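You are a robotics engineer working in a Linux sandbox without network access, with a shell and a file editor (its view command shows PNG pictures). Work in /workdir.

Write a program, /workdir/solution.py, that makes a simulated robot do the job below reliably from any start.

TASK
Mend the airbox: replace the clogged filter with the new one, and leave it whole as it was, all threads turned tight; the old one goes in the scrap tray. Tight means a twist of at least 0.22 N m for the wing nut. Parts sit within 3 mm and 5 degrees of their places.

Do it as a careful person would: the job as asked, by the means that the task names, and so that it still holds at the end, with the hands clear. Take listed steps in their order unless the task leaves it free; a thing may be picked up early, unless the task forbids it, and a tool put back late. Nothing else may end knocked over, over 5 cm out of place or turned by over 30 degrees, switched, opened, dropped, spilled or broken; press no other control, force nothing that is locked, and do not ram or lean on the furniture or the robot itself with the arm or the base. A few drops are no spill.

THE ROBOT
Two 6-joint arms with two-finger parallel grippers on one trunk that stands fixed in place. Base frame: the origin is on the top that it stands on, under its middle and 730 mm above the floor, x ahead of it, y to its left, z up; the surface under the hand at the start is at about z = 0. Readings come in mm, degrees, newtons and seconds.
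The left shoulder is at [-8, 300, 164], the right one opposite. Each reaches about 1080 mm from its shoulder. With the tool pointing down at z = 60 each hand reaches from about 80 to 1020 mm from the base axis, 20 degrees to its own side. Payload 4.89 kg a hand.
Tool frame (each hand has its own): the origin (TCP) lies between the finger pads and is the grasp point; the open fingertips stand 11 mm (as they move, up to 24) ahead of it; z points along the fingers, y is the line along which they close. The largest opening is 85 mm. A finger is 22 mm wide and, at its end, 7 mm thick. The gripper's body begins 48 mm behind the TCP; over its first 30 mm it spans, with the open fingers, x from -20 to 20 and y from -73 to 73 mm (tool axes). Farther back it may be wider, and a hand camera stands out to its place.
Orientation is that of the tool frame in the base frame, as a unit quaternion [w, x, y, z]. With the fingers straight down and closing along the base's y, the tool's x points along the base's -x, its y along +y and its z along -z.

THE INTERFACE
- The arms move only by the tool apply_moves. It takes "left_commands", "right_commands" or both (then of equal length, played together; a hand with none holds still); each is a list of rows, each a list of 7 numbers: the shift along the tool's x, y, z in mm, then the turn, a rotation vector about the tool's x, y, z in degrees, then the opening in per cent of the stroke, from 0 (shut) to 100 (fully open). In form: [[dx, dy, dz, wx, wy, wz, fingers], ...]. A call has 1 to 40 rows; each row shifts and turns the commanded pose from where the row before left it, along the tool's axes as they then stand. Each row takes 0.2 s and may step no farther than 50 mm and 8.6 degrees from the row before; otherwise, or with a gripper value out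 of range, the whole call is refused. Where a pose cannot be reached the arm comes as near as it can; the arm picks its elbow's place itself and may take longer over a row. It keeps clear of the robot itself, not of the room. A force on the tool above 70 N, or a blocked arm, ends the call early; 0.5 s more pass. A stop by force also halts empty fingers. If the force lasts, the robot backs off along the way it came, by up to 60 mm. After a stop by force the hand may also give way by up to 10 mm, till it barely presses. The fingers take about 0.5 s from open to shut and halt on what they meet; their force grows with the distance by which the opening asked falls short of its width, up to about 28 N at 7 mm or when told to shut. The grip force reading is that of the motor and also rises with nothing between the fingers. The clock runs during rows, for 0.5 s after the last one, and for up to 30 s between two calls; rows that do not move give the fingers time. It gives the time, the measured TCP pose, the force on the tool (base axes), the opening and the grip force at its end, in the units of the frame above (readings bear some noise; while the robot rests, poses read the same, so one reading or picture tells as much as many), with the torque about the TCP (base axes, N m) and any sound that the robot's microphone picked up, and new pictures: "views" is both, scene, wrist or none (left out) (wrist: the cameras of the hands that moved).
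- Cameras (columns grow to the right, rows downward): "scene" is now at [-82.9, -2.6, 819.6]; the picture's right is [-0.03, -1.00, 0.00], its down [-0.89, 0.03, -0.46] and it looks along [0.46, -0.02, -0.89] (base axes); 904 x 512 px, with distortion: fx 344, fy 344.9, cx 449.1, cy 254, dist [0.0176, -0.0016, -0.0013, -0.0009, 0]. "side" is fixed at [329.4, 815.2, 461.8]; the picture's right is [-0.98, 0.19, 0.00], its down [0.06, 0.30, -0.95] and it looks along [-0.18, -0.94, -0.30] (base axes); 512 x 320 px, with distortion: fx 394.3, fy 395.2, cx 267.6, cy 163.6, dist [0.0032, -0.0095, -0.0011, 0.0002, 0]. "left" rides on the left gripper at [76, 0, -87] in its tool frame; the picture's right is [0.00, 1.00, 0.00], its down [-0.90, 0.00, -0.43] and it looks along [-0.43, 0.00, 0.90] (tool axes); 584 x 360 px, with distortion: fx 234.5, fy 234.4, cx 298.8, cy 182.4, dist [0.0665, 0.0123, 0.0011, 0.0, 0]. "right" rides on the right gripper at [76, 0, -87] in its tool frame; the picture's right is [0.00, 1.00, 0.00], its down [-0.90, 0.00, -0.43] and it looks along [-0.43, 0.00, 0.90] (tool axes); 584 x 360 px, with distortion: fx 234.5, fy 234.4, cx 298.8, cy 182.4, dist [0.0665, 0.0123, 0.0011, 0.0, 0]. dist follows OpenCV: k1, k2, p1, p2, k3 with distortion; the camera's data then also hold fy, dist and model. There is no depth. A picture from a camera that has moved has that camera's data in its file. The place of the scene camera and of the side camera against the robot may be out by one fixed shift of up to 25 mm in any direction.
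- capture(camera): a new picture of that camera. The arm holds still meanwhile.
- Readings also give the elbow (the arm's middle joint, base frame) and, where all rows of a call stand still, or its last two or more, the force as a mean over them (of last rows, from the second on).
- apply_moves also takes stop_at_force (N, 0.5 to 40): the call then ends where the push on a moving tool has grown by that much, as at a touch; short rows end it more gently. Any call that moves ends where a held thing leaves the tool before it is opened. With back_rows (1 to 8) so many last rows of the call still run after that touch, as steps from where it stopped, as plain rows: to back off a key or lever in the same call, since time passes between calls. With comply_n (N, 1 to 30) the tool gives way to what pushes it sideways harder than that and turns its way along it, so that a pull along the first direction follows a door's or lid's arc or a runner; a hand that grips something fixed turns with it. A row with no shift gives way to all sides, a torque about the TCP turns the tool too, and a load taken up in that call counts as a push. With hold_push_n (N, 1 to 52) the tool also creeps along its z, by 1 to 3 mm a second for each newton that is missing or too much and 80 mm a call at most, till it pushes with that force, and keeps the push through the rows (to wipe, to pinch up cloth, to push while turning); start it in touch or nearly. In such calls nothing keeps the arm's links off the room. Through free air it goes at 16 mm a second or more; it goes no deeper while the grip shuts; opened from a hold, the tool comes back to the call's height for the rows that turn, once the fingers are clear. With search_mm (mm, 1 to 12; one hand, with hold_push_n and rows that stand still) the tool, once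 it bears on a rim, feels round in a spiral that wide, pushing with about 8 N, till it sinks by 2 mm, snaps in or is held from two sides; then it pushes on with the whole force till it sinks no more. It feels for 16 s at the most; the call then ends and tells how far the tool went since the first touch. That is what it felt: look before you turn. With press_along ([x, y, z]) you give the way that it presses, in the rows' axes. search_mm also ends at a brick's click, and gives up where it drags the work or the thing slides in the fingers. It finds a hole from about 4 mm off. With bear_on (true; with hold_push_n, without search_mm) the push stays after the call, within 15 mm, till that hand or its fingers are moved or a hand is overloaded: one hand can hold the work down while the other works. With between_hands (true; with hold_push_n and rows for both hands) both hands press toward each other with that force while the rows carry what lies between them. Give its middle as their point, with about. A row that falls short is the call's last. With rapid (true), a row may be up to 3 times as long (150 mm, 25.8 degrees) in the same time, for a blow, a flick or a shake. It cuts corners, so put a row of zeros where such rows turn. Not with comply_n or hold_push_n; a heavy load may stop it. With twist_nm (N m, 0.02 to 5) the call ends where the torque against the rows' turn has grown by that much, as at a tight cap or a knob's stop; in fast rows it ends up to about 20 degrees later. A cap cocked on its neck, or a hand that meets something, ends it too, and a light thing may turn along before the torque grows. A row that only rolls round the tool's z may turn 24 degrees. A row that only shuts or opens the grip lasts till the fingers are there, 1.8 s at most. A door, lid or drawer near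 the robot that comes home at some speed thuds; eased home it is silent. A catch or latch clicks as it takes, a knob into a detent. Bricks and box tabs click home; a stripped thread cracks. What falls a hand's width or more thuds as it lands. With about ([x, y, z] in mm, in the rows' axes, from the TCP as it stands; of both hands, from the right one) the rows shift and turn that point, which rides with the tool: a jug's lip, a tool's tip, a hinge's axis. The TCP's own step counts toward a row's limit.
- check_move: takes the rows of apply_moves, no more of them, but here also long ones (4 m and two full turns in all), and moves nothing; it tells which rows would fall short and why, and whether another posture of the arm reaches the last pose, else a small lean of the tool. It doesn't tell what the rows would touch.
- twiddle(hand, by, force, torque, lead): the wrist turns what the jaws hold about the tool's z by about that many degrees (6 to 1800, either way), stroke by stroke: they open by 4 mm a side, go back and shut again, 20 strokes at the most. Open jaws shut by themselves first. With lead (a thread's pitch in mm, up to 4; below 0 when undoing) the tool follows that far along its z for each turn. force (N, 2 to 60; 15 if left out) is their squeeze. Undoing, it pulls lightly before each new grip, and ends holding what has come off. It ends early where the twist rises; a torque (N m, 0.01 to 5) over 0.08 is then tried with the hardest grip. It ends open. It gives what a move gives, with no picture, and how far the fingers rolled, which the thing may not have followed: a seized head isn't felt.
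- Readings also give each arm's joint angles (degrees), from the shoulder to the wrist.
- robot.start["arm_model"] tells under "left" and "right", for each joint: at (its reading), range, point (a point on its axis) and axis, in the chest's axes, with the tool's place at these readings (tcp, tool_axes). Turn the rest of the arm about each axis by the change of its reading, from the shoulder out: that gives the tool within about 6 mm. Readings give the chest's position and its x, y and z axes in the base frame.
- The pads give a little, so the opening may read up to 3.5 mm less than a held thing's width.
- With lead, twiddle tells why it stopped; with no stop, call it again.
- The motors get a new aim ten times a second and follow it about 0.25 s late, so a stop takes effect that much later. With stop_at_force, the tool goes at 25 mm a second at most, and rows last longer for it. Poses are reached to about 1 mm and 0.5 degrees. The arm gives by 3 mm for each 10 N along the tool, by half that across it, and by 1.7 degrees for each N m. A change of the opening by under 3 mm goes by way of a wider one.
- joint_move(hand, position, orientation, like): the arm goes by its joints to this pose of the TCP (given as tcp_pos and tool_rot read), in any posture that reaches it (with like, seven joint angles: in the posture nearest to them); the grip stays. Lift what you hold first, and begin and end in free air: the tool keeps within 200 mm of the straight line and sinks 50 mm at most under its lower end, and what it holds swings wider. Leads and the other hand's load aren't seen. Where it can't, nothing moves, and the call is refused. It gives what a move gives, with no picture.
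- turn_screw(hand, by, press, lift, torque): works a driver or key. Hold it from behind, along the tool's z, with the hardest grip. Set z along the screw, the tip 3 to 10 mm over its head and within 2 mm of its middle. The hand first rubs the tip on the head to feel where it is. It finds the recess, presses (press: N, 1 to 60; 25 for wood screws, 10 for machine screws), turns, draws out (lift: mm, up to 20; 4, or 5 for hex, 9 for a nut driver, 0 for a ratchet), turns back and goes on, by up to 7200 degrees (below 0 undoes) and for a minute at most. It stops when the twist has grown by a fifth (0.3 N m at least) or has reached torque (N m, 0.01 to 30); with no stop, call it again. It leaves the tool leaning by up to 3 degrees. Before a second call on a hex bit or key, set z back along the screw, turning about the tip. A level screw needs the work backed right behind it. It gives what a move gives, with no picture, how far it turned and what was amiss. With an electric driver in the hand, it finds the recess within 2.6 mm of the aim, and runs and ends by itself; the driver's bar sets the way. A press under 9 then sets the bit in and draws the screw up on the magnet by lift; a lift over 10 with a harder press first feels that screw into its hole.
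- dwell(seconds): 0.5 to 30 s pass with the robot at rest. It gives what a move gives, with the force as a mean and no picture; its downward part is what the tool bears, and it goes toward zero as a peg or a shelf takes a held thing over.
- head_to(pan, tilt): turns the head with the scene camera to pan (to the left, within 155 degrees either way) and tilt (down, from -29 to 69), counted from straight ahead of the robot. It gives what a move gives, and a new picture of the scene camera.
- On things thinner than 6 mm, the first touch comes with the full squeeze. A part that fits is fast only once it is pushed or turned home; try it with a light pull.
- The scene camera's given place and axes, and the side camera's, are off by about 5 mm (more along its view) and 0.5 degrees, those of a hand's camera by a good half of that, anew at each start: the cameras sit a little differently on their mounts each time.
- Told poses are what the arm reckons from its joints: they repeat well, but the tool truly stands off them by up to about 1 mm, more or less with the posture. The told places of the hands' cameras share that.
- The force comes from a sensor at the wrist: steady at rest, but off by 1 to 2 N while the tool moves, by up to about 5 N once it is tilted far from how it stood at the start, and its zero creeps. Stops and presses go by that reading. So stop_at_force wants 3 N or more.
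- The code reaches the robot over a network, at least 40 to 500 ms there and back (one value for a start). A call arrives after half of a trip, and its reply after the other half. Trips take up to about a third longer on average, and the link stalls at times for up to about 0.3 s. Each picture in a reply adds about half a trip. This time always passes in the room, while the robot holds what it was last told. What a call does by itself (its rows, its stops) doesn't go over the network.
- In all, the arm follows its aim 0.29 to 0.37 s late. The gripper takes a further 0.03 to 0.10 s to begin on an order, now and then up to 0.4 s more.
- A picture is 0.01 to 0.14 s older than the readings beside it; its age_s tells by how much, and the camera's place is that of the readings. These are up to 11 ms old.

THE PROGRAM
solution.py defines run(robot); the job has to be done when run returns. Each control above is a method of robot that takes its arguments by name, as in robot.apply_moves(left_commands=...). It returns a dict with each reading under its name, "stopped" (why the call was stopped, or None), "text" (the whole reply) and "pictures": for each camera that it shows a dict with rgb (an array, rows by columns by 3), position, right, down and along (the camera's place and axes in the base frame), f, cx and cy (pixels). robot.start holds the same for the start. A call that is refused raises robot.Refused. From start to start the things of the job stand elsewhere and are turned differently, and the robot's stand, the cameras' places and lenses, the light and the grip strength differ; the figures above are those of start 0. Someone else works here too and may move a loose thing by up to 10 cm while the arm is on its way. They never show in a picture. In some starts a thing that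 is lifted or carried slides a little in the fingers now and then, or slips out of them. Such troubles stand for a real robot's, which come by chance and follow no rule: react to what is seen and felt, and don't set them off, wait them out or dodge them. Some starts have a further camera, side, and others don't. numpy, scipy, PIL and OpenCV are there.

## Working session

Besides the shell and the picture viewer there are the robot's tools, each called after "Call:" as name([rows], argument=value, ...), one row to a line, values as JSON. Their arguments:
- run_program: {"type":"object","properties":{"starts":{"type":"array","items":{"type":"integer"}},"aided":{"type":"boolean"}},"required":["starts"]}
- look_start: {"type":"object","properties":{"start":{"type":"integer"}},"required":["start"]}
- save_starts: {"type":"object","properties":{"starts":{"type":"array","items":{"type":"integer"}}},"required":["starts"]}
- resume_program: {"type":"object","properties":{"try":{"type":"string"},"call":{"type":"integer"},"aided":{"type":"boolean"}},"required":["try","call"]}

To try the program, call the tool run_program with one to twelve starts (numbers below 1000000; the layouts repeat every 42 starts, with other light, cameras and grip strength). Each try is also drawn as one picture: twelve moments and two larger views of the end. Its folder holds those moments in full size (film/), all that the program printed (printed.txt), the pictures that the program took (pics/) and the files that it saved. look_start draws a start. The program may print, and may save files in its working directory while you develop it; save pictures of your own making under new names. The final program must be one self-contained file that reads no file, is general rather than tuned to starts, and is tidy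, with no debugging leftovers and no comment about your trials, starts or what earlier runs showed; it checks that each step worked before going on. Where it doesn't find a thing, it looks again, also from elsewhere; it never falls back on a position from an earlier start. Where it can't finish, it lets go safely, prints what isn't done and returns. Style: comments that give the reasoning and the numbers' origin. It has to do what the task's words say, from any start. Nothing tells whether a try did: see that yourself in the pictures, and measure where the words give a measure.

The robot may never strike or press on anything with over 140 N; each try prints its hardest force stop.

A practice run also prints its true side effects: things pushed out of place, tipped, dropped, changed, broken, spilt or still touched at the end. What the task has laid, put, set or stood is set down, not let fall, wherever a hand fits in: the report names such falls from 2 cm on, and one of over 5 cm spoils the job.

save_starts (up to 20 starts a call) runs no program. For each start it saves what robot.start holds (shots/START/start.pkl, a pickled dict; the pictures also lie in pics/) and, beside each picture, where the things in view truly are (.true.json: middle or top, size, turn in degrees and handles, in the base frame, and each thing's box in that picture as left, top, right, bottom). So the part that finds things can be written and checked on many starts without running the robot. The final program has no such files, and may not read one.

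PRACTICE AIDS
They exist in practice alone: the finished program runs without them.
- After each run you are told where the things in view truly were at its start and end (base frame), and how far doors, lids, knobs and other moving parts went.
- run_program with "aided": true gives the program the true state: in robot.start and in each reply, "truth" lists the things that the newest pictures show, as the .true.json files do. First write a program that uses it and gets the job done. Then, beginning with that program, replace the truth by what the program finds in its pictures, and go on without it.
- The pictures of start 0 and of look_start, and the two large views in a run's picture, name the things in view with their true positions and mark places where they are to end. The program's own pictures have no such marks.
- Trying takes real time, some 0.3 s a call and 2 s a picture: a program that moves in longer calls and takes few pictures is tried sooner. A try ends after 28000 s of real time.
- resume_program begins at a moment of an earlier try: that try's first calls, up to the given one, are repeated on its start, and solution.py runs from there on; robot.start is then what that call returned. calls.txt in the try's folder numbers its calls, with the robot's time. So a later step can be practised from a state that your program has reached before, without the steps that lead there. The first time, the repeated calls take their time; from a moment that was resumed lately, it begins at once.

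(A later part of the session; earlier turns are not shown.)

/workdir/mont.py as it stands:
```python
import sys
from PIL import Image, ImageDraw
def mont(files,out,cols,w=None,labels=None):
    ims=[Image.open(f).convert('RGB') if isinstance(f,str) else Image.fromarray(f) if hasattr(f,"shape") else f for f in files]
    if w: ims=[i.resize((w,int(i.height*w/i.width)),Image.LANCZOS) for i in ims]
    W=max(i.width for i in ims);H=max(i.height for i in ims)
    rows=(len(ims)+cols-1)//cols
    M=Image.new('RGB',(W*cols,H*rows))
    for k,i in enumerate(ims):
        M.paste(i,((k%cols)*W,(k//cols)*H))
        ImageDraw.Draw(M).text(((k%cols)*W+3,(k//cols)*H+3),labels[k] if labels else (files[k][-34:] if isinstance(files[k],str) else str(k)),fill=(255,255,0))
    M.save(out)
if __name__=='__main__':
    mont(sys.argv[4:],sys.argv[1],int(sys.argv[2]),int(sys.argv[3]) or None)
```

```bash
cd /workdir && cat src/e_eyes.py
```

```text
# ---------------------------------------------------------------------------- seeing

TABLE_TINT = np.array([0.30, -0.17])       # ln(R/G), ln(B/G) of the table, give or take a cast of 0.07

# Each colour's range of ln(R/G), ln(B/G) and ln(brightness), all less the table's own.
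RANGES = {RED: [(0.28, 2.0), (0.14, 0.6), (-3, 1)], ORANGE: [(0.4, 1.5), (-1.0, -0.16), (-3, 1)],
          YELLOW: [(-0.1, 0.25), (-1.2, -0.22), (-3, 1)], BROWN: [(0.04, 0.12), (0.05, 0.11), (-1.2, -0.2)],
          BLACK: [(-0.25, -0.06), (0.03, 0.2), (-4, -0.45)], BLUE: [(-0.8, -0.36), (0.38, 0.8), (-1.2, 0.4)],
          PAPER: [(-0.2, -0.09), (0.06, 0.14), (0.1, 1.5)], TABLE: [(-0.02, 0.02), (-0.02, 0.02), (-0.6, 0.3)],
          METAL: [(-0.25, -0.07), (0.07, 0.25), (-1.0, 1.5)]}
FRINGE = np.float32([0.03, 0.03, 0.12])    # how softly the ranges end
GRAIN = 4.0                                # the squared slope that a picture's noise alone gives


def camera_pose(picture):
    return Pose(np.array(picture["position"]), np.column_stack([picture[name] for name in ("right", "down", "along")]))


def sample(image, u, v):
    return cv2.remap(image, u.reshape(-1, u.shape[-1]), v.reshape(-1, v.shape[-1]),
                     cv2.INTER_LINEAR).reshape(u.shape + image.shape[2:])


class View:
    """One picture from a hand's camera, which truly sits `offset` (tool axes) off its told place."""

    def __init__(self, picture, tool, width, offset, links, page):
        self.picture, self.tool, self.offset = picture, tool, offset
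        self.axes = camera_pose(picture).R
        rgb = picture["rgb"].astype(np.float32)
        self.open = np.float32(~self.hidden_by(self.fingers(width)))
        self.blocked, self.page = self.hidden_by(self.discs(links)), self.hidden_by(page)
        logs = np.log(cv2.GaussianBlur(rgb, (0, 0), 0.8) + 6)
        tint = np.dstack([logs[..., 0] - logs[..., 1], logs[..., 2] - logs[..., 1], logs.mean(axis=2)])
        self.tint = tint - self.table_colour(tint[self.open > 0][::7])
        self.slopes = [self.structure(rgb, blur) for blur in (1.0, 2.5)]
        self.maps = {}

    @property
    def position(self):
        return self.picture["position"] + self.tool.R @ self.offset

    def project(self, P):
        x, y, z = np.moveaxis((P - self.position).astype(np.float32) @ self.axes.astype(np.float32), -1, 0)
        z = np.maximum(z, 0.4 * np.hypot(x, y) + 1e-3)      # what is behind the camera lands far outside
        x, y = x / z, y / z
        k1, k2, p1, p2, k3 = map(float, self.picture["dist"])
        rr = np.minimum(x * x + y * y, 2.5)
        gain = 1 + rr * (k1 + rr * (k2 + rr * k3)) + 2 * (p1 * y + p2 * x)
        return (float(self.picture["cx"]) + float(self.picture["f"]) * (x * gain + p2 * rr),
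                float(self.picture["cy"]) + float(self.picture["fy"]) * (y * gain + p1 * rr))

    def hidden_by(self, solids):
        """Where in the picture there is one of these convex solids, each given by points."""
        mask = np.zeros(self.picture["rgb"].shape[:2], np.uint8)
        for points in solids:
            cv2.fillConvexPoly(mask, cv2.convexHull(np.column_stack(self.project(points)).astype(np.int32)), 1)
        return mask > 0

    def fingers(self, width):
        """The pads, their links and the gripper's body."""
        tip, inner = fingertip(width), width / 2 - 0.5
        pad = [*product((-12, 12), (inner, inner + 9), (tip + 1, tip - 38))]
        link = [*product((-14, 9), (inner + 3, inner + 24), (tip - 34,)), *product((-20, 15), (inner, 75), (-55,))]
        body = [*product((-30, 20), (0, 75), (-53, -80))]
        return [self.tool.p + np.multiply(corners, [1, s, 1]) @ self.tool.R.T
                for corners in (pad, link, body) for s in (1, -1)]

    def discs(self, chain):
        """The outlines of those balls that are before the camera."""
        ring = np.array([level(h) for h in range(0, 360, 30)])
        return [ball[:3] + ball[3] * Rotation.align_vectors([ray], [UP])[0].apply(ring)
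                for ball, ray in zip(chain, chain[:, :3] - self.position) if unit(ray) @ self.axes[:, 2] > 0.4]

    @staticmethod
    def table_colour(tints):
        """The common colour next to the table's usual one. Coming from the red side passes the walls by."""
        colour = np.append(TABLE_TINT, 0)
        for reach in (0.05, 0.035, 0.025, 0.02, 0.02, 0.02, 0.02, 0.02):
            weights = np.exp(-0.5 * np.sum((tints[:, :2] - colour[:2]) ** 2, axis=1) / reach ** 2) + 1e-12
            colour = weights @ tints / weights.sum()
        return colour.astype(np.float32)

    @staticmethod
    def structure(rgb, blur):
        """The products of the slopes in u and v, summed over the colours."""
        smooth = blur * cv2.GaussianBlur(rgb, (0, 0), blur)
        du, dv = np.gradient(smooth, axis=1), np.gradient(smooth, axis=0)
        return np.dstack([(du * du).sum(axis=2), (du * dv).sum(axis=2), (dv * dv).sum(axis=2)])

    def likeness(self, colour):
        low, high = np.float32(RANGES[colour]).T
        return np.exp(-0.5 * (((self.tint - np.clip(self.tint, low, high)) / FRINGE) ** 2).sum(axis=2))

    def evidence(self, colour):
        """From -1 (not this colour) to 1; 0 behind the hand."""
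        if colour not in self.maps:
            like = self.likeness(colour)
            if colour == PAPER:            # the carpet is as white, but has no red drawings on it
                red = self.likeness(RED)
                near = [cv2.dilate(cv2.blur(x, (5, 5)), np.ones((81, 81), np.uint8)) for x in (like, red)]
                like = np.maximum(like, red) * near[0] * near[1]
            self.maps[colour] = np.where(self.blocked, like, 2 * like - 1) * self.open
            if colour == METAL:            # leaflet, robot and carpet are as pale; only the carpet is that wide
                wide = cv2.dilate(cv2.erode(like, np.ones((35, 35), np.uint8)), np.ones((49, 49), np.uint8))
                self.maps[colour][self.page | self.blocked | (wide > 0.5)] = 0
        return self.maps[colour]

    def coverage(self, shape, p, R, count):
        """For each of many poses, how well the shape's colours are there and end with it, up to 1."""
        spots, normals, colours = shape.spots[:count], shape.normals[:count], shape.colours[:count]
        rays = np.einsum("si,sij->sj", self.position - p, R)[:, None] - spots
        cosines = np.einsum("sni,ni->sn", rays, normals) / np.linalg.norm(rays, axis=2)
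        facing, grazing = np.maximum(cosines, 0), np.maximum(1 - np.abs(cosines) / 0.6, 0)
        shown = np.minimum(facing.mean(axis=1) / 0.22, 1)      # a sheet seen edge-on tells little
        if METAL in colours:               # its upright faces only mirror what it stands on
            facing = facing * np.clip(1.5 * R[:, 2] @ normals.T, 0.1, 1)

        def mean_evidence(points, weights, least):
            u, v = self.project(p[:, None] + points @ R.transpose(0, 2, 1))
            seen = np.zeros(u.shape)
            for colour in set(colours):
                own = colours == colour
                seen[:, own] = sample(self.evidence(colour), u[:, own], v[:, own])
            return (weights * np.maximum(seen, least)).sum(axis=1) / (weights.sum(axis=1) + 0.01)
        # A wider patch of the same colour would also fill a halo just outside the outline.
        halo = spots + normals * shape.size / 7
        return 1.25 * shown * (mean_evidence(spots, facing, -1) - 0.7 * mean_evidence(halo, grazing, 0))

    def contour(self, shape, pose):
        """The shape's edges that show from here: places (own frame), normals and lengths in the picture."""
        rays = (self.position - pose.p) @ pose.R - shape.edges
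        fronts = (np.einsum("nki,ni->nk", shape.flanks, rays) > 0).sum(axis=1)
        shown = shape.ridge & (fronts == 1) | shape.crease & (fronts == 2)
        ends = shape.edges[shown] + np.multiply.outer([-0.5, 0.5], shape.spans[shown])
        u, v = self.project(pose.p + ends @ pose.R.T)
        du, dv = u[1] - u[0], v[1] - v[0]
        length = np.hypot(du, dv) + 1e-6
        return shape.edges[shown], -dv / length, du / length, length * sample(self.open, u, v).min(axis=0)

    def sharpness(self, contour, p, R, blur):
        """For poses near the contour's, the mean of ln(slope across its edges / slope along them)."""
        edges, a, b, weights = contour
        if not weights.any():
            return np.zeros(len(p))
        slopes = sample(self.slopes[blur], *self.project(p[:, None] + edges @ R.transpose(0, 2, 1)))
        across = np.einsum("snk,kn->sn", slopes, [a * a, 2 * a * b, b * b])
        along = slopes[..., 0] + slopes[..., 2] - across
        return 0.5 * np.log((across + GRAIN) / (along + GRAIN)) @ weights / (weights.sum() + 20)

    def outline_score(self, shape, pose):
        return self.sharpness(self.contour(shape, pose), pose.p[None], pose.R[None], 0)[0]


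def coverage(shape, views, p, R, count=150):
    """A view that shows the thing counts in full; one that doesn't may be blocked, and counts less."""
    scores = np.array([view.coverage(shape, p, R, count) for view in views])
    return np.where(scores > 0, scores, 0.3 * scores).sum(axis=0)


def refine(shape, views, pose, spread, rounds, fine, frame=None, caution=0.0):
    """Improve a pose by the cross-entropy method: by the colours, or if `fine` by the edges.

    `spread` tells how unsure are the shift and the turn in `frame` (base axes at the shape's
    middle if left out) and, if it goes on, the camera's offset. `caution` is what a change by
    the spread costs. Gives the pose and the change of that offset.
    """
    spread = np.pad(np.array(spread, float), (0, 9 - len(spread)))
    rng, mean, root = np.random.default_rng(0), np.zeros(9), np.diag(spread)
    pivot, axes = frame or (pose.p + pose.R @ shape.middle, np.eye(3))

    def poses(trials):
        turns = Rotation.from_rotvec(trials[:, 3:6] @ axes.T, degrees=True).as_matrix()
        return pivot + trials[:, :3] @ axes.T + turns @ (pose.p - pivot), turns @ pose.R
    for done in range(rounds):
        steps = np.vstack([np.zeros(9), rng.standard_normal((47, 9)) @ root])
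        trials = mean + steps
        p, R = poses(trials)
        early = done < rounds // 3
        score = -caution * np.sum((trials / (spread + 1e-9)) ** 2, axis=1)
        if early or not fine:
            score += coverage(shape, views, p, R)
        for view in views if fine else ():
            shifted = p - trials[:, 6:] @ view.tool.R.T
            score += view.sharpness(view.contour(shape, Pose(shifted[0], R[0])), shifted, R, int(early))
        elite = steps[np.argsort(-score)[:8]]
        mean = mean + elite.mean(axis=0)
        root = np.linalg.qr(np.vstack([math.sqrt(0.4) * root, math.sqrt(0.6 / 8) * elite]), mode="r")
    p, R = poses(mean[None])
    return Pose(p[0], R[0]), mean[6:]


def certainty(shape, views, pose):
    """Colours times edges, summed over the views: about 1 for each that shows it well."""
    total = 0.0
    for view in views:
        colours = view.coverage(shape, pose.p[None], pose.R[None], 300)[0]
        total += colours * (max(view.outline_score(shape, pose), 0.0) if colours > 0 else 0.15)
    return total


def grid(middle, reach, step):
    """Points on the table within `reach`."""
    ticks = np.arange(-(reach // step), reach // step + 1) * step
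    points = np.array([(x, y, 0.0) for x, y in product(ticks, ticks) if math.hypot(x, y) <= reach])
    return points + at_height(middle, 0)


def locate(shape, views, middles, attitudes, spread, tries=6):
    """The best (certainty, pose) that starts with the shape's middle at one of these places.

    `attitudes` are (axes, height to add). The likeliest few, no two alike, are refined.
    """
    guesses = []
    for R, height in attitudes:
        p = middles + height * UP - R @ shape.middle
        for count, keep in ((30, 100), (200, 20)):
            scores = coverage(shape, views, p, np.broadcast_to(R, (len(p), 3, 3)), count)
            best = np.argsort(-scores)[:keep]
            p, scores = p[best], scores[best]
        guesses += [(score, Pose(place, R)) for score, place in zip(scores, p)]
    chosen = []
    for _, pose in sorted(guesses, key=lambda guess: -guess[0]):
        twins = [other for other in chosen
                 if np.linalg.norm(pose.p - other.p + (pose.R - other.R) @ shape.middle) < shape.size / 2]
        if len(chosen) < tries and len(twins) < tries // 2 and all(angle_between(pose.R, other.R) > 40 for other in twins):
            chosen.append(pose)
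    found = []
    for pose in chosen:
        rough, _ = refine(shape, views, pose, spread, 9, fine=False)
        pose, _ = refine(shape, views, rough, 0.7 * np.array(spread), 21, fine=True)
        found.append((certainty(shape, views, pose), pose))
    return max(found, key=lambda item: item[0])


def squared_up(pose, yaw):
    """A round part's pose with its x axis at this yaw, or if it lies, with its y axis level."""
    z = pose.R[:, 2]
    y = unit(np.cross(z, level(yaw)) if abs(z[2]) > 0.9 else np.cross(UP, z))
    return Pose(pose.p, np.column_stack([np.cross(y, z), y, z]))


class Eyes:
    """Finds the things with the hands' cameras, whose places are known far better than the others'."""

    def __init__(self, robot, arms):
        self.robot, self.arms = robot, arms
        pictures = robot.start["pictures"]
        self.mounts = {arm.side: compose(inverse(camera_pose(pictures[arm.side])), arm.pose) for arm in arms}
        self.offsets = {arm.side: np.zeros(3) for arm in arms}
        self.page = []                     # the leaflet's points, once it is found
        self.overview = [self.view(arm, pictures[arm.side]) for arm in arms]     # the views of the whole table

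    def view(self, arm, picture):
        """The tool's pose is taken from the camera's: the arm may have crept since its last reading."""
        links = [MAST] + [base_balls(each.side, posture(each.side, each.aim)) for each in self.arms]
        tool = compose(camera_pose(picture), self.mounts[arm.side])
        return View(picture, tool, arm.width, self.offsets[arm.side], np.vstack(links), self.page)

    def look(self, arm):
        return self.view(arm, self.robot.capture(camera=arm.side)["pictures"][arm.side])

    def find_standing(self, shape, z, least, yaws=(0,)):
        """Where on the whole table a thing stands, by the overview; None if that is less sure than `least`."""
        step = min(shape.size / 5, 40)
        spread = (step / 2, step / 2, 0, 0, 0, (yaws[-1] - yaws[0]) / len(yaws) / 2)
        attitudes = [(turn(UP, yaw), z + shape.middle[2]) for yaw in yaws]
        sure, pose = locate(shape, self.overview, grid((150, 0), 680, step), attitudes, spread)
        return pose if sure > least else None

    def find_leaflet(self):
        """None if it does not show well, which it does from anywhere before the robot."""
        shape = leaflet_shape()
        pose = self.find_standing(shape, 0.0, 1.4, range(0, 360, 20))
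        if pose:
            self.page = [pose.p + (shape.middle + 1.03 * (shape.edges - shape.middle)) @ pose.R.T]
        return pose

    def find_stud(self, cover, nut, views):
        """The nut's pose, exactly, from views at opposite rolls. These also tell how the camera sits."""
        pose, _ = refine(cover.shape, views, cover.pose, (6, 6), 9, fine=False)
        for size in (2.5, 1.0):
            pose, change = refine(cover.shape, views, pose, (size, size, 0, 0, 0, 0, size, size, size), 30,
                                  fine=True, caution=0.002)
            views[0].offset += change      # all views of that camera share this array
        nuts = [upright(pose.p, COVER_TOP, yaw) for yaw in range(0, 180, 3)]     # it mirrors the red: go by its edges
        edges = [np.mean([view.outline_score(nut.shape, each) for view in views]) for each in nuts]
        if max(edges) < 0.4 or certainty(cover.shape, views, pose) < 0.2 * len(views):     # half of what is usual
            raise Trouble("cover and wing nut are not where they seemed to be")
        return nuts[np.argmax(edges)]

    def table_share(self, spots, radius):
        """How much of a disc round each spot is bare table, in the view that shows it best."""
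        disc = spots[:, None] + grid((0, 0), radius, radius / 4)
        return np.max([sample(view.likeness(TABLE) * view.open, *view.project(disc)).mean(axis=1)
                       for view in self.overview], axis=0)

    def find_fallen(self, part, views, places, stud):
        """(certainty, pose) of a part that rests on the table at one of these places, or on the airbox."""
        shape, step = part.shape, part.shape.size / 6
        attitudes = [(R, -((shape.edges - shape.middle) @ R[2]).min()) for R in part.attitudes]
        found = [locate(shape, views, places, attitudes, (step / 2, step / 2, 0, 0, 0, 8), 10)]
        if min(apart(place, stud) for place in places) < 2 * step:
            perches = np.vstack([grid(stud, 16, 4) + z * UP for z in np.arange(part.seat_z, STUD_TOP + 5, 4.0)])
            found.append(locate(shape, views, perches, [(R, z) for R, z in attitudes if R[2, 2] > 0.9],
                                (2, 2, 2, 3, 3, 8)))
        _, pose = max(found, key=lambda item: item[0])
        for size in (2.0, 1.0):            # it may be propped up on something
            spread = np.repeat([size, math.degrees(2 * size / shape.size)], 3)
            pose, _ = refine(shape, views, pose, spread, 24, fine=True, caution=0.004)
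        return certainty(shape, views, pose), pose

    def find_again(self, part, view, on_stud):
        """(certainty, pose) of a part that may sit higher on the stud, or have been pushed along the table."""
        shape, before = part.shape, part.pose
        middle, step = before.p + before.R @ shape.middle, shape.size / 8
        turns = range(0, 360, 20) if METAL in shape.colours or tilt_of(before) > 8 else [0]
        spread = (1, 1, 8) if on_stud else (step / 2, step / 2, 0, 0, 0, 8 * (len(turns) > 1))
        pose, _ = refine(shape, [view], before, np.multiply(spread, 0.6), 24, fine=True, caution=0.002)
        found = [(certainty(shape, [view], pose) + 0.1, pose)]     # a tie goes to the old place
        if not on_stud:                    # it is pushed by 100 mm at most
            found.append(locate(shape, [view], grid(middle, 110, step),
                                [(turn(UP, yaw) @ before.R, middle[2]) for yaw in turns], spread, 8))
        return max(found, key=lambda item: item[0])

    def in_hand(self, part, view, grip):
        """(certainty, grip) of a held part: it can slide and swivel along the pads, but not across."""
        tool, found = view.tool, []
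        for slide in (0.0, 6.0, 14.0, -8.0):
            pose = raised(compose(tool, grip), -slide)
            pose, _ = refine(part.shape, [view], pose, (1.2, 0.6, 3, 0, 3), 39, fine=True,
                             frame=backed_off(tool, -12), caution=0.01)
            seen = compose(inverse(tool), pose)
            found.append((certainty(part.shape, [view], pose) - 0.004 * abs(slide), Pose(seen.p * [1, 0, 1], seen.R)))
        return max(found, key=lambda item: item[0])
```

```bash
cd /workdir && cat src/f_job.py
```

```text
# ---------------------------------------------------------------------------- the job

HOVER = 55.0                       # from this far back the hand looks at a part before it takes it
OVER_STUD = STUD_TOP + 22          # a part may hang 12 mm lower than it did and still pass over it
AROUND_WINGS = 2 * NUT_R + 9        # the opening at which the fingers can swing round the nut
SEEN = 0.3                         # the least certainty of one close view: a good one gives 0.5 to 1.2
TIGHT = 0.42                       # N m: about twice the 0.22 asked, as the reading is good to 0.05


class Job:
    def __init__(self, robot):
        self.arms = [Arm(robot, side) for side in MIRROR]
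        self.arm = self.idle = None
        self.eyes = Eyes(robot, self.arms)
        self.parts = self.nut, self.cover, self.old, self.new = new_parts()
        self.stud = self.tray = self.leaflet = None
        self.grip = None           # the held part's pose in the tool frame
        self.cover_yaw = 0.0

    def steps(self):
        return [("find the airbox and the tray", self.survey),
                ("take the wing nut off", lambda: self.bring(self.nut, self.set_aside)),
                ("take the cover off", lambda: self.bring(self.cover, self.set_aside)),
                ("put the clogged filter in the tray", lambda: self.bring(self.old, self.scrap)),
                ("fit the new filter", lambda: self.bring(self.new, self.fit)),
                ("fit the cover", lambda: self.bring(self.cover, self.fit)),
                ("screw the wing nut on tight", lambda: self.bring(self.nut, self.screw_on))]

    # ---- the room

    def obstacles(self, *without):
        found = [balls(MAST), self.idle.as_obstacle()]
        if "airbox" not in without:        # bracket, dish and stud; the bracket gets room all round
            found += [drum(upright(self.stud), *size) for size in ((78, 72), (48, 84), (3, STUD_TOP))]
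        found += [part.obstacle() for part in self.parts if part.pose and part not in without]
        if "tray" not in without:
            found.append(box(self.tray, TRAY_SIZE))
        if self.leaflet:
            found.append(lectern(self.leaflet))
        return found

    def on_stud(self, part):
        return apart(part.pose.p, self.stud) < 12 and part.pose.p[2] > part.seat_z - 6

    def stack(self):
        return [part for part in self.parts if part.pose and self.on_stud(part)]

    def over_stud(self, z, roll):
        return rolled_to(self.arm.side, at_height(self.stud, z), -UP, roll)

    def survey(self):
        """Both hands look round from over the table; then one arm makes way and the other finds the stud."""
        eyes = self.eyes
        for x, rolls in ((340, (-100, 80)), (280, (160, -20)), (440, (-100, 80))):
            for arm in sorted(self.arms, key=lambda arm: abs(arm.aim.p[1])):
                others = [balls(MAST)] + [other.as_obstacle() for other in self.arms if other is not arm]
                m = MIRROR[arm.side]
                for roll in rolls:
                    arm.travel(rolled_to(arm.side, np.array([x, -230 * m, 480]), -UP, roll * m), others)
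                    eyes.overview.append(eyes.look(arm))
            airbox = eyes.find_standing(self.cover.shape, SEAT_Z, 0.5)
            self.tray = eyes.find_standing(tray_shape(), 0.0, 1.0, range(0, 180, 45))
            if airbox and self.tray:
                break
        else:
            raise Trouble("they are nowhere to be seen")
        self.stud, self.leaflet = airbox.p, eyes.find_leaflet()
        self.stack_up(0.0)
        self.arm, self.idle = self.arms if self.tray.p[1] > self.stud[1] else self.arms[::-1]
        heading = posture(self.idle.side, self.idle.aim).heading
        self.idle.travel(self.idle.folded(heading), [balls(MAST), self.arm.as_obstacle()])
        self.make_way()
        views = self.look_twice(self.stud, 300) + self.look_twice(self.stud, 215)
        if not views:
            raise Trouble("the airbox is out of reach")
        nut = eyes.find_stud(self.cover, self.nut, views)
        self.stud, self.cover_yaw = nut.p, heading_of(nut.R[:, 0])
        self.stack_up(self.cover_yaw)
        eyes.overview += views
        self.leaflet = self.leaflet or eyes.find_leaflet()
        self.new.pose = eyes.find_standing(self.new.shape, 0.0, 0.5)

    def stack_up(self, yaw):
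        for part in (self.nut, self.cover, self.old):
            part.pose = upright(self.stud, part.seat_z, yaw)

    def make_way(self, part=None):
        """Turn the folded arm outward, no farther than the airbox and this part need."""
        idle, sense = self.idle, MIRROR[self.idle.side]
        start = posture(idle.side, idle.aim).heading
        airbox = [drum(upright(self.stud), 135, 330), drum(upright(self.stud), 85, 600)]

        def merit(heading):
            room = idle.clearance(idle.folded(heading), airbox, 0.0) - 4
            if part:
                room = min([room] + [m for m, *_ in self.grasps(part, [idle.as_obstacle(idle.folded(heading))])[:1]])
            return min(room, ROOM + 6) - 0.02 * abs(heading - start)
        best = max([start, *(sense * np.arange(0, -151, -15.0))], key=merit)
        if best != start:
            idle.follow([idle.folded(h) for h in np.linspace(start, best, int(abs(best - start) / 6) + 2)[1:]])

    # ---- looking for a part

    def look_twice(self, xy, height):
        """Two views from over a place, at opposite rolls and as low as there is room for; or none."""
        arm, obstacles = self.arm, self.obstacles()
        arm.opening = STROKE
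        for z, roll in product(np.arange(height, CEILING, 40), (90, 45, 135, 10)):
            poses = [rolled_to(arm.side, at_height(xy, z), -UP, r)
                     for r in sorted((roll, roll - 180), key=lambda r: abs(r - arm.roll))]
            if min(arm.clearance(pose, obstacles) for pose in poses) > ROOM / 2:
                views = [self.eyes.look(arm) for pose in poses if arm.try_travel(pose, obstacles)]
                if len(views) == 2:
                    return views
        return []

    def look_closely(self, part, pose):
        """Check a part's rough pose from near by, and keep the exact one. True if it is there."""
        middle = pose.p + pose.R @ part.shape.middle
        part.pose = pose
        views, part.pose = self.look_twice(middle, middle[2] + part.radius + 60), None
        if not views:
            return False
        sure, pose = self.eyes.find_fallen(part, views, grid(middle, part.radius, part.radius / 4), self.stud)
        if sure < 2 * SEEN:
            return False
        if part is not self.nut:
            pose = squared_up(pose, self.cover_yaw)
        if tilt_of(pose) < 10:             # then it stands, and most likely on the stud or on the table
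            middle, z = pose.p + pose.R @ part.shape.middle, pose.p[2]
            threaded = apart(middle, self.stud) < 5 and z > part.seat_z - 6
            pose = upright(self.stud if threaded else middle, z * (z > 2.5), heading_of(pose.R[:, 0]))
        part.pose = pose
        return True

    def search(self, part):
        """Look for a lost part: under the hand first, then all round the airbox and the tray."""
        ring = [self.stud + r * level(h) for r, step in ((150, 90), (330, 45)) for h in range(0, 360, step)]
        refuted = []
        for station in [self.arm.aim.p, self.tray.p, *(spot for spot in ring if spot[0] > 0)]:
            views = self.look_twice(station, 250)
            for _ in range(2 if views else 0):
                places = grid(station, 200, part.shape.size / 6)
                for wrong in refuted:
                    places = places[np.hypot(*(places - wrong)[:, :2].T) > part.radius]
                sure, pose = self.eyes.find_fallen(part, views, places, self.stud)
                if sure < 0.7 * SEEN:
                    break
                if self.look_closely(part, pose):
                    return
                refuted.append(pose.p + pose.R @ part.shape.middle)
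        raise Trouble("it is nowhere to be seen")

    def has_moved(self, part):
        """Look whether the part is where it is thought to be."""
        before, on_stud = part.pose, self.on_stud(part)
        sure, pose = self.eyes.find_again(part, self.eyes.look(self.arm), on_stud)
        if sure < SEEN:
            raise Trouble("it is no longer there")
        shift = pose.p - before.p + (pose.R - before.R) @ part.shape.middle
        swing = angle_between(pose.R, before.R)
        # One view places a part to 1.5 mm, but the nut, or a height on the stud, only to 3.5 mm.
        if np.linalg.norm(shift) < (3.5 if on_stud or part is self.nut else 2.0) and swing < 8:
            return False
        part.pose = pose
        if part is self.nut and not self.look_closely(part, pose):
            raise Trouble("it is no longer there")
        return True

    # ---- taking and carrying

    def bring(self, part, finish):
        """Take the part and finish with it; if that goes wrong, see where it is now and begin anew."""
        for _ in range(8):
            if part.pose is None:
                self.search(part)
            try:
                self.take(part)
                return finish(part)
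            except Trouble as trouble:
                print(f"{part.name}: {trouble}")
                self.let_go(part)
        raise Trouble(f"the {part.name} could not be handled")

    def let_go(self, part):
        """Get the hand empty and clear. What it still holds is set down, not dropped."""
        arm = self.arm
        if self.grip and arm.width > EMPTY:
            with suppress(Trouble):
                self.lift(part)
                return self.set_aside(part)
        if self.grip and arm.width > EMPTY:
            with suppress(Trouble):
                arm.feel(raised(arm.aim, -arm.aim.p[2]), 2.0)
        self.hold(part, None)
        arm.set_fingers(min(STROKE, arm.width + 22))
        if arm.aim.p[2] < 230:
            arm.follow(arm.line(backed_off(arm.aim, HOVER), 5.0), stop_at_force=8.0)

    def grasps(self, part, obstacles):
        """(merit, pinch, tool pose), the best first: with room, little lean and a slack wrist."""
        arm, found = self.arm, []
        leans = (0, 12, -12, 24, -24) if tilt_of(part.pose) < 8 else (0, 12, -12, 24, -24, 32, -45, -60)
        for pinch in part.pinches:
            for yaw in pinch.yaws:
                for lean in leans:
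                    tool = compose(part.pose, pinch_pose(pinch, yaw, lean))
                    joints = posture(arm.side, tool)
                    slant = 180 - tilt_of(tool)
                    if joints and slant < 63 and abs(tool.R[2, 1]) < 0.3 + 0.4 * (part.pose.p[2] > 50):
                        cost = 0.02 * abs(joints.roll) + 0.15 * (abs(lean) + slant) + 20 * part.pinches.index(pinch)
                        found.append((cost, pinch, tool))
        ranked = []
        for cost, pinch, tool in sorted(found, key=lambda item: item[0]):
            if sum(merit > ROOM + 8 - cost for merit, *_ in ranked) >= 4:
                break
            room = min(arm.clearance(backed_off(tool, d), obstacles, pinch.width + 24) for d in (0, HOVER))
            ranked.append((min(room, ROOM + 8) - cost - 100 * (room < 0), pinch, tool))
        return sorted(ranked, key=lambda item: -item[0])

    def take(self, part):
        if part is self.nut and self.on_stud(part) and tilt_of(part.pose) < 10:
            return self.unscrew()
        arm = self.arm
        for _ in range(8):
            self.make_way(part)
            stack = self.stack() if self.on_stud(part) else []
            for merit, pinch, tool in self.grasps(part, self.obstacles(part, *stack))[:8]:
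                arm.opening = min(STROKE, pinch.width + 24)
                if merit > -100 and arm.try_travel(backed_off(tool, HOVER), self.obstacles(), [tool, raised(tool, 40)]):
                    break
            else:
                raise Trouble("there is no way to it")
            if not stack and self.has_moved(part):
                continue
            arm.settle(backed_off(tool, 32))
            if arm.feel(tool, 4.0, 5.0):
                raise Trouble("the fingers met something on their way down")
            if not stack and self.has_moved(part):
                arm.shift(backed_off(arm.aim, HOVER))
                continue
            arm.settle(tool)
            self.close_on(part, pinch)
            self.lift(part)
            return self.regard(part)
        raise Trouble("it does not keep still")

    def close_on(self, part, pinch):
        arm = self.arm
        place = compose(inverse(arm.pose), part.pose).p * [1, 0, 1]     # the pads centre it between them
        grip = Pose(place, arm.aim.R.T @ part.pose.R)
        arm.set_fingers(0.0)
        if abs(arm.width - pinch.width) > 4.0:
            raise Trouble(f"the fingers shut to {arm.width} mm instead of {pinch.width}")
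        if self.on_stud(part):             # aim where the stud has drawn the hand, so that it does not bind
            arm.shift(Pose(at_height(arm.pose.p, arm.aim.p[2]), arm.aim.R))
        self.hold(part, grip)

    def hold(self, part, grip):
        """Note how the part is held, or with None that it is not."""
        self.grip, part.pose = grip, None
        self.arm.load = carried(grip, part.outline()) if grip else np.zeros((0, 4))

    def lift(self, part):
        """Raise the held part straight up, off the stud if it is over it."""
        foot = self.held_at().p
        rise = (OVER_STUD if apart(foot, self.stud) < part.radius + 10 else 40) - foot[2]
        if self.arm.feel(raised(self.arm.aim, max(rise, 15.0)), 5.0, 8.0):
            raise Trouble("it is caught")

    def regard(self, part):
        """See how the part sits in the fingers: it may slide at any time. They hide most of the nut."""
        if part is not self.nut:
            sure, grip = self.eyes.in_hand(part, self.eyes.look(self.arm), self.grip)
            if sure > SEEN:
                self.hold(part, grip)

    def tool_for(self, place):
        """The tool pose that has the held part at this place."""
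        return compose(place, inverse(self.grip))

    def held_at(self):
        return compose(self.arm.pose, self.grip)

    def headings(self, xy, heights, obstacles, wanted=None):
        """(merit, yaw) for standing the held part at xy, the best first."""
        ranked = []
        for yaw in np.arange(0, 360, 30) + (wanted or 0):
            tools = [self.tool_for(upright(xy, z, yaw)) for z in heights]
            room = min(self.arm.clearance(tool, obstacles, self.arm.width + 22) for tool in tools)
            if room > 0:
                turning = abs(posture(self.arm.side, tools[0]).roll - self.arm.roll)
                ranked.append((min(room, ROOM + 8) - 0.02 * turning + 10 * (yaw == wanted), yaw))
        return sorted(ranked, reverse=True)

    def carry(self, part, place, over):
        """Carry the held part to `over` mm above a place. False if there is no way there and down.

        It could drop, so it is high only next to the airbox, and is turned while it is low.
        """
        arm, goal = self.arm, raised(place, over)
        low, high = sorted((self.held_at(), goal), key=lambda pose: pose.p[2])
        if high.p[2] - low.p[2] > 100:
            share = 140 / max(apart(low.p, high.p), 140)
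            via = self.tool_for(Pose(at_height(high.p + share * (low.p - high.p), low.p[2] + 12), high.R))
            if arm.clearance(via, self.obstacles()) > ROOM and arm.try_travel(via, self.obstacles()):
                self.regard(part)
        return arm.try_travel(self.tool_for(goal), self.obstacles(), [self.tool_for(raised(place, -10.0))])

    # ---- putting down

    def stand(self, part, place):
        """Set the held part down at `place`, over which it hangs."""
        arm = self.arm
        self.regard(part)
        arm.shift(self.tool_for(raised(place, 18.0)))
        if not arm.feel(self.tool_for(raised(place, -8.0)), 1.0):
            raise Trouble("nothing is under it")
        self.release(part, Pose(at_height(self.held_at().p, place.p[2]), place.R))

    def release(self, part, pose):
        arm = self.arm
        self.hold(part, None)
        part.pose = pose
        arm.set_fingers(min(STROKE, arm.width + 22))
        arm.shift(backed_off(arm.aim, HOVER))

    def set_aside(self, part):
        """Stand it on free table, near the airbox and well apart from everything."""
        spots = np.array([at_height(self.stud, 0) + r * level(h)
                          for r in range(150, 311, 20) for h in range(0, 360, 10)])
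        spots = spots[spots[:, 0] > 90]        # behind the shoulders the cameras have seen little
        plate, feet = drum(upright(self.stud), 110, 8), [drum(upright(foot), 170, 200) for foot in SHOULDER.values()]
        free = np.min([obstacle(spots + 10 * UP) for obstacle in [*self.obstacles(), plate, *feet]], axis=0)
        merit = np.minimum(free - part.radius, 60) - 0.1 * np.linalg.norm(spots - at_height(self.stud, 0), axis=1)
        merit += 100 * self.eyes.table_share(spots, part.radius + 45)
        if part is self.nut and self.on_stud(self.cover) and self.old in self.stack():
            merit -= 50 * (np.linalg.norm(spots - spots[merit.argmax()], axis=1) < 130)    # kept for the cover
        for spot in spots[np.argsort(-merit)[:60]]:
            for room, yaw in self.headings(spot, (0, 45), self.obstacles())[:1]:
                if room > ROOM and self.carry(part, upright(spot, 0.0, yaw), 35.0):
                    self.stand(part, upright(spot, 0.0, yaw))
                    return self.has_moved(part)
        raise Trouble("there is no free place for it")

    def scrap(self, part):
        """Stand it in the tray, a little off the middle if that gives the arm more room."""
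        spots = [self.tray.p] + [self.tray.p + 24 * level(h) for h in range(0, 360, 45)]
        options = [(merit - 0.1 * apart(spot, self.tray.p), upright(spot, TRAY_FLOOR, yaw)) for spot in spots
                   for merit, yaw in self.headings(spot, (TRAY_FLOOR, 50), self.obstacles("tray"))[:2]]
        for _, place in sorted(options, key=lambda option: -option[0]):
            if self.carry(part, place, 44.0):
                self.stand(part, place)
                if self.has_moved(part) and apart(part.pose.p, self.tray.p) > 35:
                    raise Trouble("it is not in the tray")
                return
        raise Trouble("the tray is out of reach")

    # ---- the stud

    def fit(self, part):
        """Lower filter or cover over the stud, whose tip has to find a hole with 1 mm of play."""
        arm, meets = self.arm, STUD_TOP - part.roof
        if self.grip.R[2, 2] > -0.87:          # held more than 30 degrees askew
            raise Trouble("it needs a better grip")
        options = self.headings(self.stud, (part.seat_z, OVER_STUD), self.obstacles("airbox", *self.stack()),
                                self.cover_yaw if part is self.cover else None)
        for _, yaw in options:
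            if self.carry(part, upright(self.stud, part.seat_z, yaw), OVER_STUD - part.seat_z):
                break
        else:
            raise Trouble("it cannot be brought over the stud as it is held")

        def at(z):
            return self.tool_for(upright(self.stud, z, yaw))
        for _ in range(4):
            blocked = arm.feel(at(meets + 14), 4.0, 4.0)
            self.regard(part)
            arm.settle(at(self.held_at().p[2] + 10 if blocked else meets + 8))
            if blocked:
                continue
            if arm.feel(at(meets - 5), 0.5):
                arm.follow([], rest=10, hold_push_n=4, search_mm=4, press_along=(-UP @ arm.aim.R).tolist())
            else:
                arm.feel(at(part.seat_z - 8), 1.2)
            self.regard(part)
            if self.held_at().p[2] < part.seat_z + 5:
                break
        else:
            raise Trouble("it does not go down on the stud")
        self.release(part, upright(self.stud, part.seat_z, yaw))
        if self.has_moved(part):
            raise Trouble("it is not on its seat")

    def shut_on_hub(self):
        arm, width = self.arm, self.nut.pinches[0].width
        arm.set_fingers(0.0)
        if abs(arm.width - width) > 2.5:
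            raise Trouble(f"the fingers shut to {arm.width} mm instead of {width}")

    def grip_anew(self, z, roll):
        """Swing the open fingers back round the nut and shut them again."""
        arm = self.arm
        arm.set_fingers(AROUND_WINGS)
        arm.spin(roll - arm.roll)
        arm.settle(self.over_stud(z, roll))
        self.shut_on_hub()

    def is_on_thread(self):
        """Pull 2.5 mm, which is some 5 N if the nut holds; a free nut comes along."""
        arm, before = self.arm, self.arm.pose.p[2]
        arm.shift(raised(arm.aim, 2.5), rest=3)
        held = arm.pose.p[2] - before < 0.9
        if held:
            arm.shift(raised(arm.aim, -2.0))
        return held

    def unscrew(self):
        """Undo the nut in half turns and lift it off. The hand's turning also shows the stud's axis."""
        arm, nut = self.arm, self.nut
        pinch = pinch_pose(nut.pinches[0], 0, 0)
        z = min(max(nut.pose.p[2], COVER_TOP), STUD_TOP) + pinch.p[2]
        roll = wrap(posture(arm.side, compose(nut.pose, pinch)).roll + 80, 180) - 80
        arm.opening = AROUND_WINGS
        arm.travel(self.over_stud(z + 30, roll), self.obstacles())
        arm.settle(self.over_stud(z + 25, roll))
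        if arm.feel(self.over_stud(z, roll), 4.0, 5.0):
            raise Trouble("the fingers met something on their way down")
        arm.settle(self.over_stud(z, roll))
        self.shut_on_hub()
        middles = []
        for stroke in range(16):           # the stud stands out by 5 turns
            start = arm.pose.p
            arm.spin(90 - arm.roll, rest=3)
            if stroke:
                middles.append((start + arm.pose.p) / 2)
                self.stud = np.mean(middles[-5:], axis=0)
            if not self.is_on_thread():
                arm.spin(75, rise=1.5)     # the thread's last turn still hooks it till then
                if not arm.feel(raised(arm.aim, 10), 1.0, 4.0):
                    break
                arm.spin(-75)
            z = min(z + PITCH / 2, STUD_TOP + pinch.p[2])
            self.grip_anew(z, -90)
        else:
            raise Trouble("it does not come off")
        for part in self.stack():
            part.pose = Pose(at_height(self.stud, part.pose.p[2]), part.pose.R)
        self.hold(nut, inverse(pinch))
        arm.shift(raised(arm.aim, 16))

    def screw_on(self, nut):
        """Start the nut on the thread, run it down in half turns and tighten it."""
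        arm, hub = self.arm, nut.pinches[0]
        reach = pinch_pose(hub, 0, 0).p[2]

        def at(z, astray=0.0):
            """The hand upright and wound up for a stroke, with the nut's foot on the stud's axis."""
            over = self.over_stud(z, 90)
            return Pose(over.p - over.R @ (self.grip.p + [astray, 0, 0]), over.R)
        if self.grip.R[2, 2] > -0.99 or abs(arm.width - hub.width) > 2.5:
            raise Trouble("it needs a better grip")
        if not self.carry(nut, compose(at(STUD_TOP), self.grip), 28.0):
            raise Trouble("it cannot be brought over the stud")
        # The stud draws it in from 1.5 mm off. Along the pads it may have slid farther than that.
        for astray in (0.0, 1.8, -1.8):
            arm.spin(90 - arm.roll)
            if abs(arm.width - hub.width) > 2.5:
                raise Trouble("it needs a better grip")
            arm.settle(at(STUD_TOP + 8, astray))
            if not arm.feel(at(STUD_TOP - 6, astray), 0.3):
                raise Trouble("it missed the stud")
            arm.shift(raised(arm.aim, -0.7))   # 2 N, to keep it on the thread's start
            arm.spin(-180, rest=3)
            if self.is_on_thread():
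                break
            arm.shift(raised(arm.aim, 6))
        else:
            raise Trouble("it does not take the thread")
        self.hold(nut, None)
        for stroke in range(1, 16):
            self.grip_anew(max(STUD_TOP - PITCH / 2 * (stroke + 1), COVER_TOP) + reach, 90)
            slack = arm.twist
            if not arm.spin(-180, step=15, twist_nm=0.12):
                break
        if stroke < 7:                         # of the 9 that bring it down on the cover
            raise Trouble("it binds before it is down")
        # The twist rises by 0.016 N m a degree.
        while arm.twist - slack < TIGHT and arm.roll > 6 - ROLL_LIMIT:
            arm.spin(-5, rest=3)
        if arm.twist - slack < TIGHT:
            raise Trouble("it does not get tight")
        arm.set_fingers(AROUND_WINGS)
        arm.shift(raised(arm.aim, 100))
        nut.pose = upright(self.stud, nut.seat_z)


def run(robot):
    job = Job(robot)
    steps = job.steps()
    for index, (_, step) in enumerate(steps):
        try:
            step()
        except Trouble as trouble:
            print(f"Stopped: {trouble}. Not done: " + "; ".join(name for name, _ in steps[index:]))
            return
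    print("The airbox is mended.")
```

```bash
cd /workdir && cat dev.py build.py lg.py
```

```text
import pickle,builtins,sys,functools,traceback
np.set_printoptions(precision=1,suppress=True,linewidth=200)
OUT=open('out.txt','w');LOG=[];JOB=[None]
def print(*a):
    builtins.print(*a,file=OUT,flush=True)
    if not str(a[0]).startswith('  '): builtins.print(*a)
def _f(x):
    if isinstance(x,Pose): return f"{np.round(x.p,1)}/y{heading_of(x.R[:,0]):.0f}/t{tilt_of(x):.0f}"
    if isinstance(x,Part): return x.name
    if isinstance(x,(float,np.floating)): return f"{x:.2f}"
    if isinstance(x,tuple): return '('+', '.join(_f(y) for y in x)+')'
    if isinstance(x,(list,View,Shape,range)) or callable(x): return '.'
    if isinstance(x,np.ndarray) and x.size>3: return '.'
    return str(x)
def _trace(cls,*names):
    for name in names:
        def make(fn,name):
            def w(self,*a,**k):
                r='RAISED'
                try: r=fn(self,*a,**k);return r
                finally:
                    j=JOB[0];arm=j and (j.arm or j.arms[0])
                    print('  ',arm and arm.reply['t'],f'#{len(LOG)-1}',name,*[_f(x) for x in a],'->',_f(r),'' if cls is Eyes or not arm else f"@{_f(arm.pose)} w{arm.width} r{arm.roll:.0f} F{arm.force} T{arm.twist}")
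            return w
        setattr(cls,name,make(getattr(cls,name),name))
_view=Eyes.view
def view(self,arm,picture):
    v=_view(self,arm,picture);f=sys._getframe(1)
    tags=[]
    while f and f.f_code.co_name!='run':
        n=f.f_code.co_name
        if n[0] not in '<_' and n not in('w','look','bring'): tags.append(n+(' '+f.f_locals['part'].name if isinstance(f.f_locals.get('part'),Part) else ''))
        f=f.f_back
    links=np.vstack([MAST]+[base_balls(e.side,posture(e.side,e.aim)) for e in self.arms])
    LOG.append(('/'.join(tags[:3]) or 'start',dict(pictures={arm.side:picture},truth=TRUTH[0]),dict(side=arm.side,p=v.tool.p,R=v.tool.R,w=arm.width,t=arm.reply['t'],links=links,page=self.page,offset=v.offset)))
    return v
Eyes.view=view;TRUTH=[None]
_trace(Eyes,'find_standing','find_stud','find_fallen','find_again','in_hand')
_trace(Job,'take','close_on','lift','carry','stand','look_closely','is_on_thread','let_go','screw_on','fit','search','make_way')
_follow=Arm.follow
def follow(self,path,rest=0,**o):
    N[0]+=1
    try: return _follow(self,path,rest,**o)
    finally:
        if 'search_mm' in o: print('   SPIRAL',self.reply['text'][:300].replace('\n',' | '))
        elif self.reply.get('stopped') or 'sound' in self.reply['text']: print('   stop',self.reply['t'],_f(self.pose),(self.reply['stopped'] or '')[:90],[l for l in self.reply['text'].split('\n') if 'sound' in l])
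Arm.follow=follow
_settle=Arm.settle;SET=[]
def settle(self,goal,*a):
    t=self.reply['t'];n=N[0];_settle(self,goal,*a);SET.append((N[0]-n,*(self.pose.p-goal.p),angle_between(self.pose.R,goal.R)))
Arm.settle=settle;N=[0]
_init=Job.__init__
def init(self,robot): _init(self,robot);JOB[0]=self
Job.__init__=init
run_job=run
class Spy:
    def __init__(s,r): s.r=r
    def __getattr__(s,k): return getattr(s.r,k)
    def capture(s,**k): r=s.r.capture(**k);TRUTH[0]=r.get('truth');return r
def run(robot):
    try: run_job(Spy(robot))
    except SystemExit: pass
    except Exception: print(traceback.format_exc())
    finally:
        if JOB[0]: print('   offsets',JOB[0].eyes.offsets,'stud',JOB[0].stud)
        pickle.dump(LOG,open('log.pkl','wb'));pickle.dump(SET,open('set.pkl','wb'))
import sys,glob
parts=sorted(glob.glob('src/[a-y]*_*.py'))
s=''.join(open(p).read() for p in parts)
for extra in sys.argv[1:]: s+='\n\n'+open(extra).read()
open('solution.py','w').write(s)
import pickle,sys,glob,numpy as np
from mont import mont
def load(d): return pickle.load(open(d+'/log.pkl','rb'))
if __name__=='__main__':
    L=load(sys.argv[1]);tags=sys.argv[4].split(',') if len(sys.argv)>4 else None
    ims=[];lab=[]
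    for tag,r,a in L:
        if tags and not any(t in tag for t in tags): continue
        for k,p in r['pictures'].items(): ims.append(p['rgb']);lab.append(tag)
    mont(ims,'v/a.png',int(sys.argv[2]),int(sys.argv[3]),lab)
```

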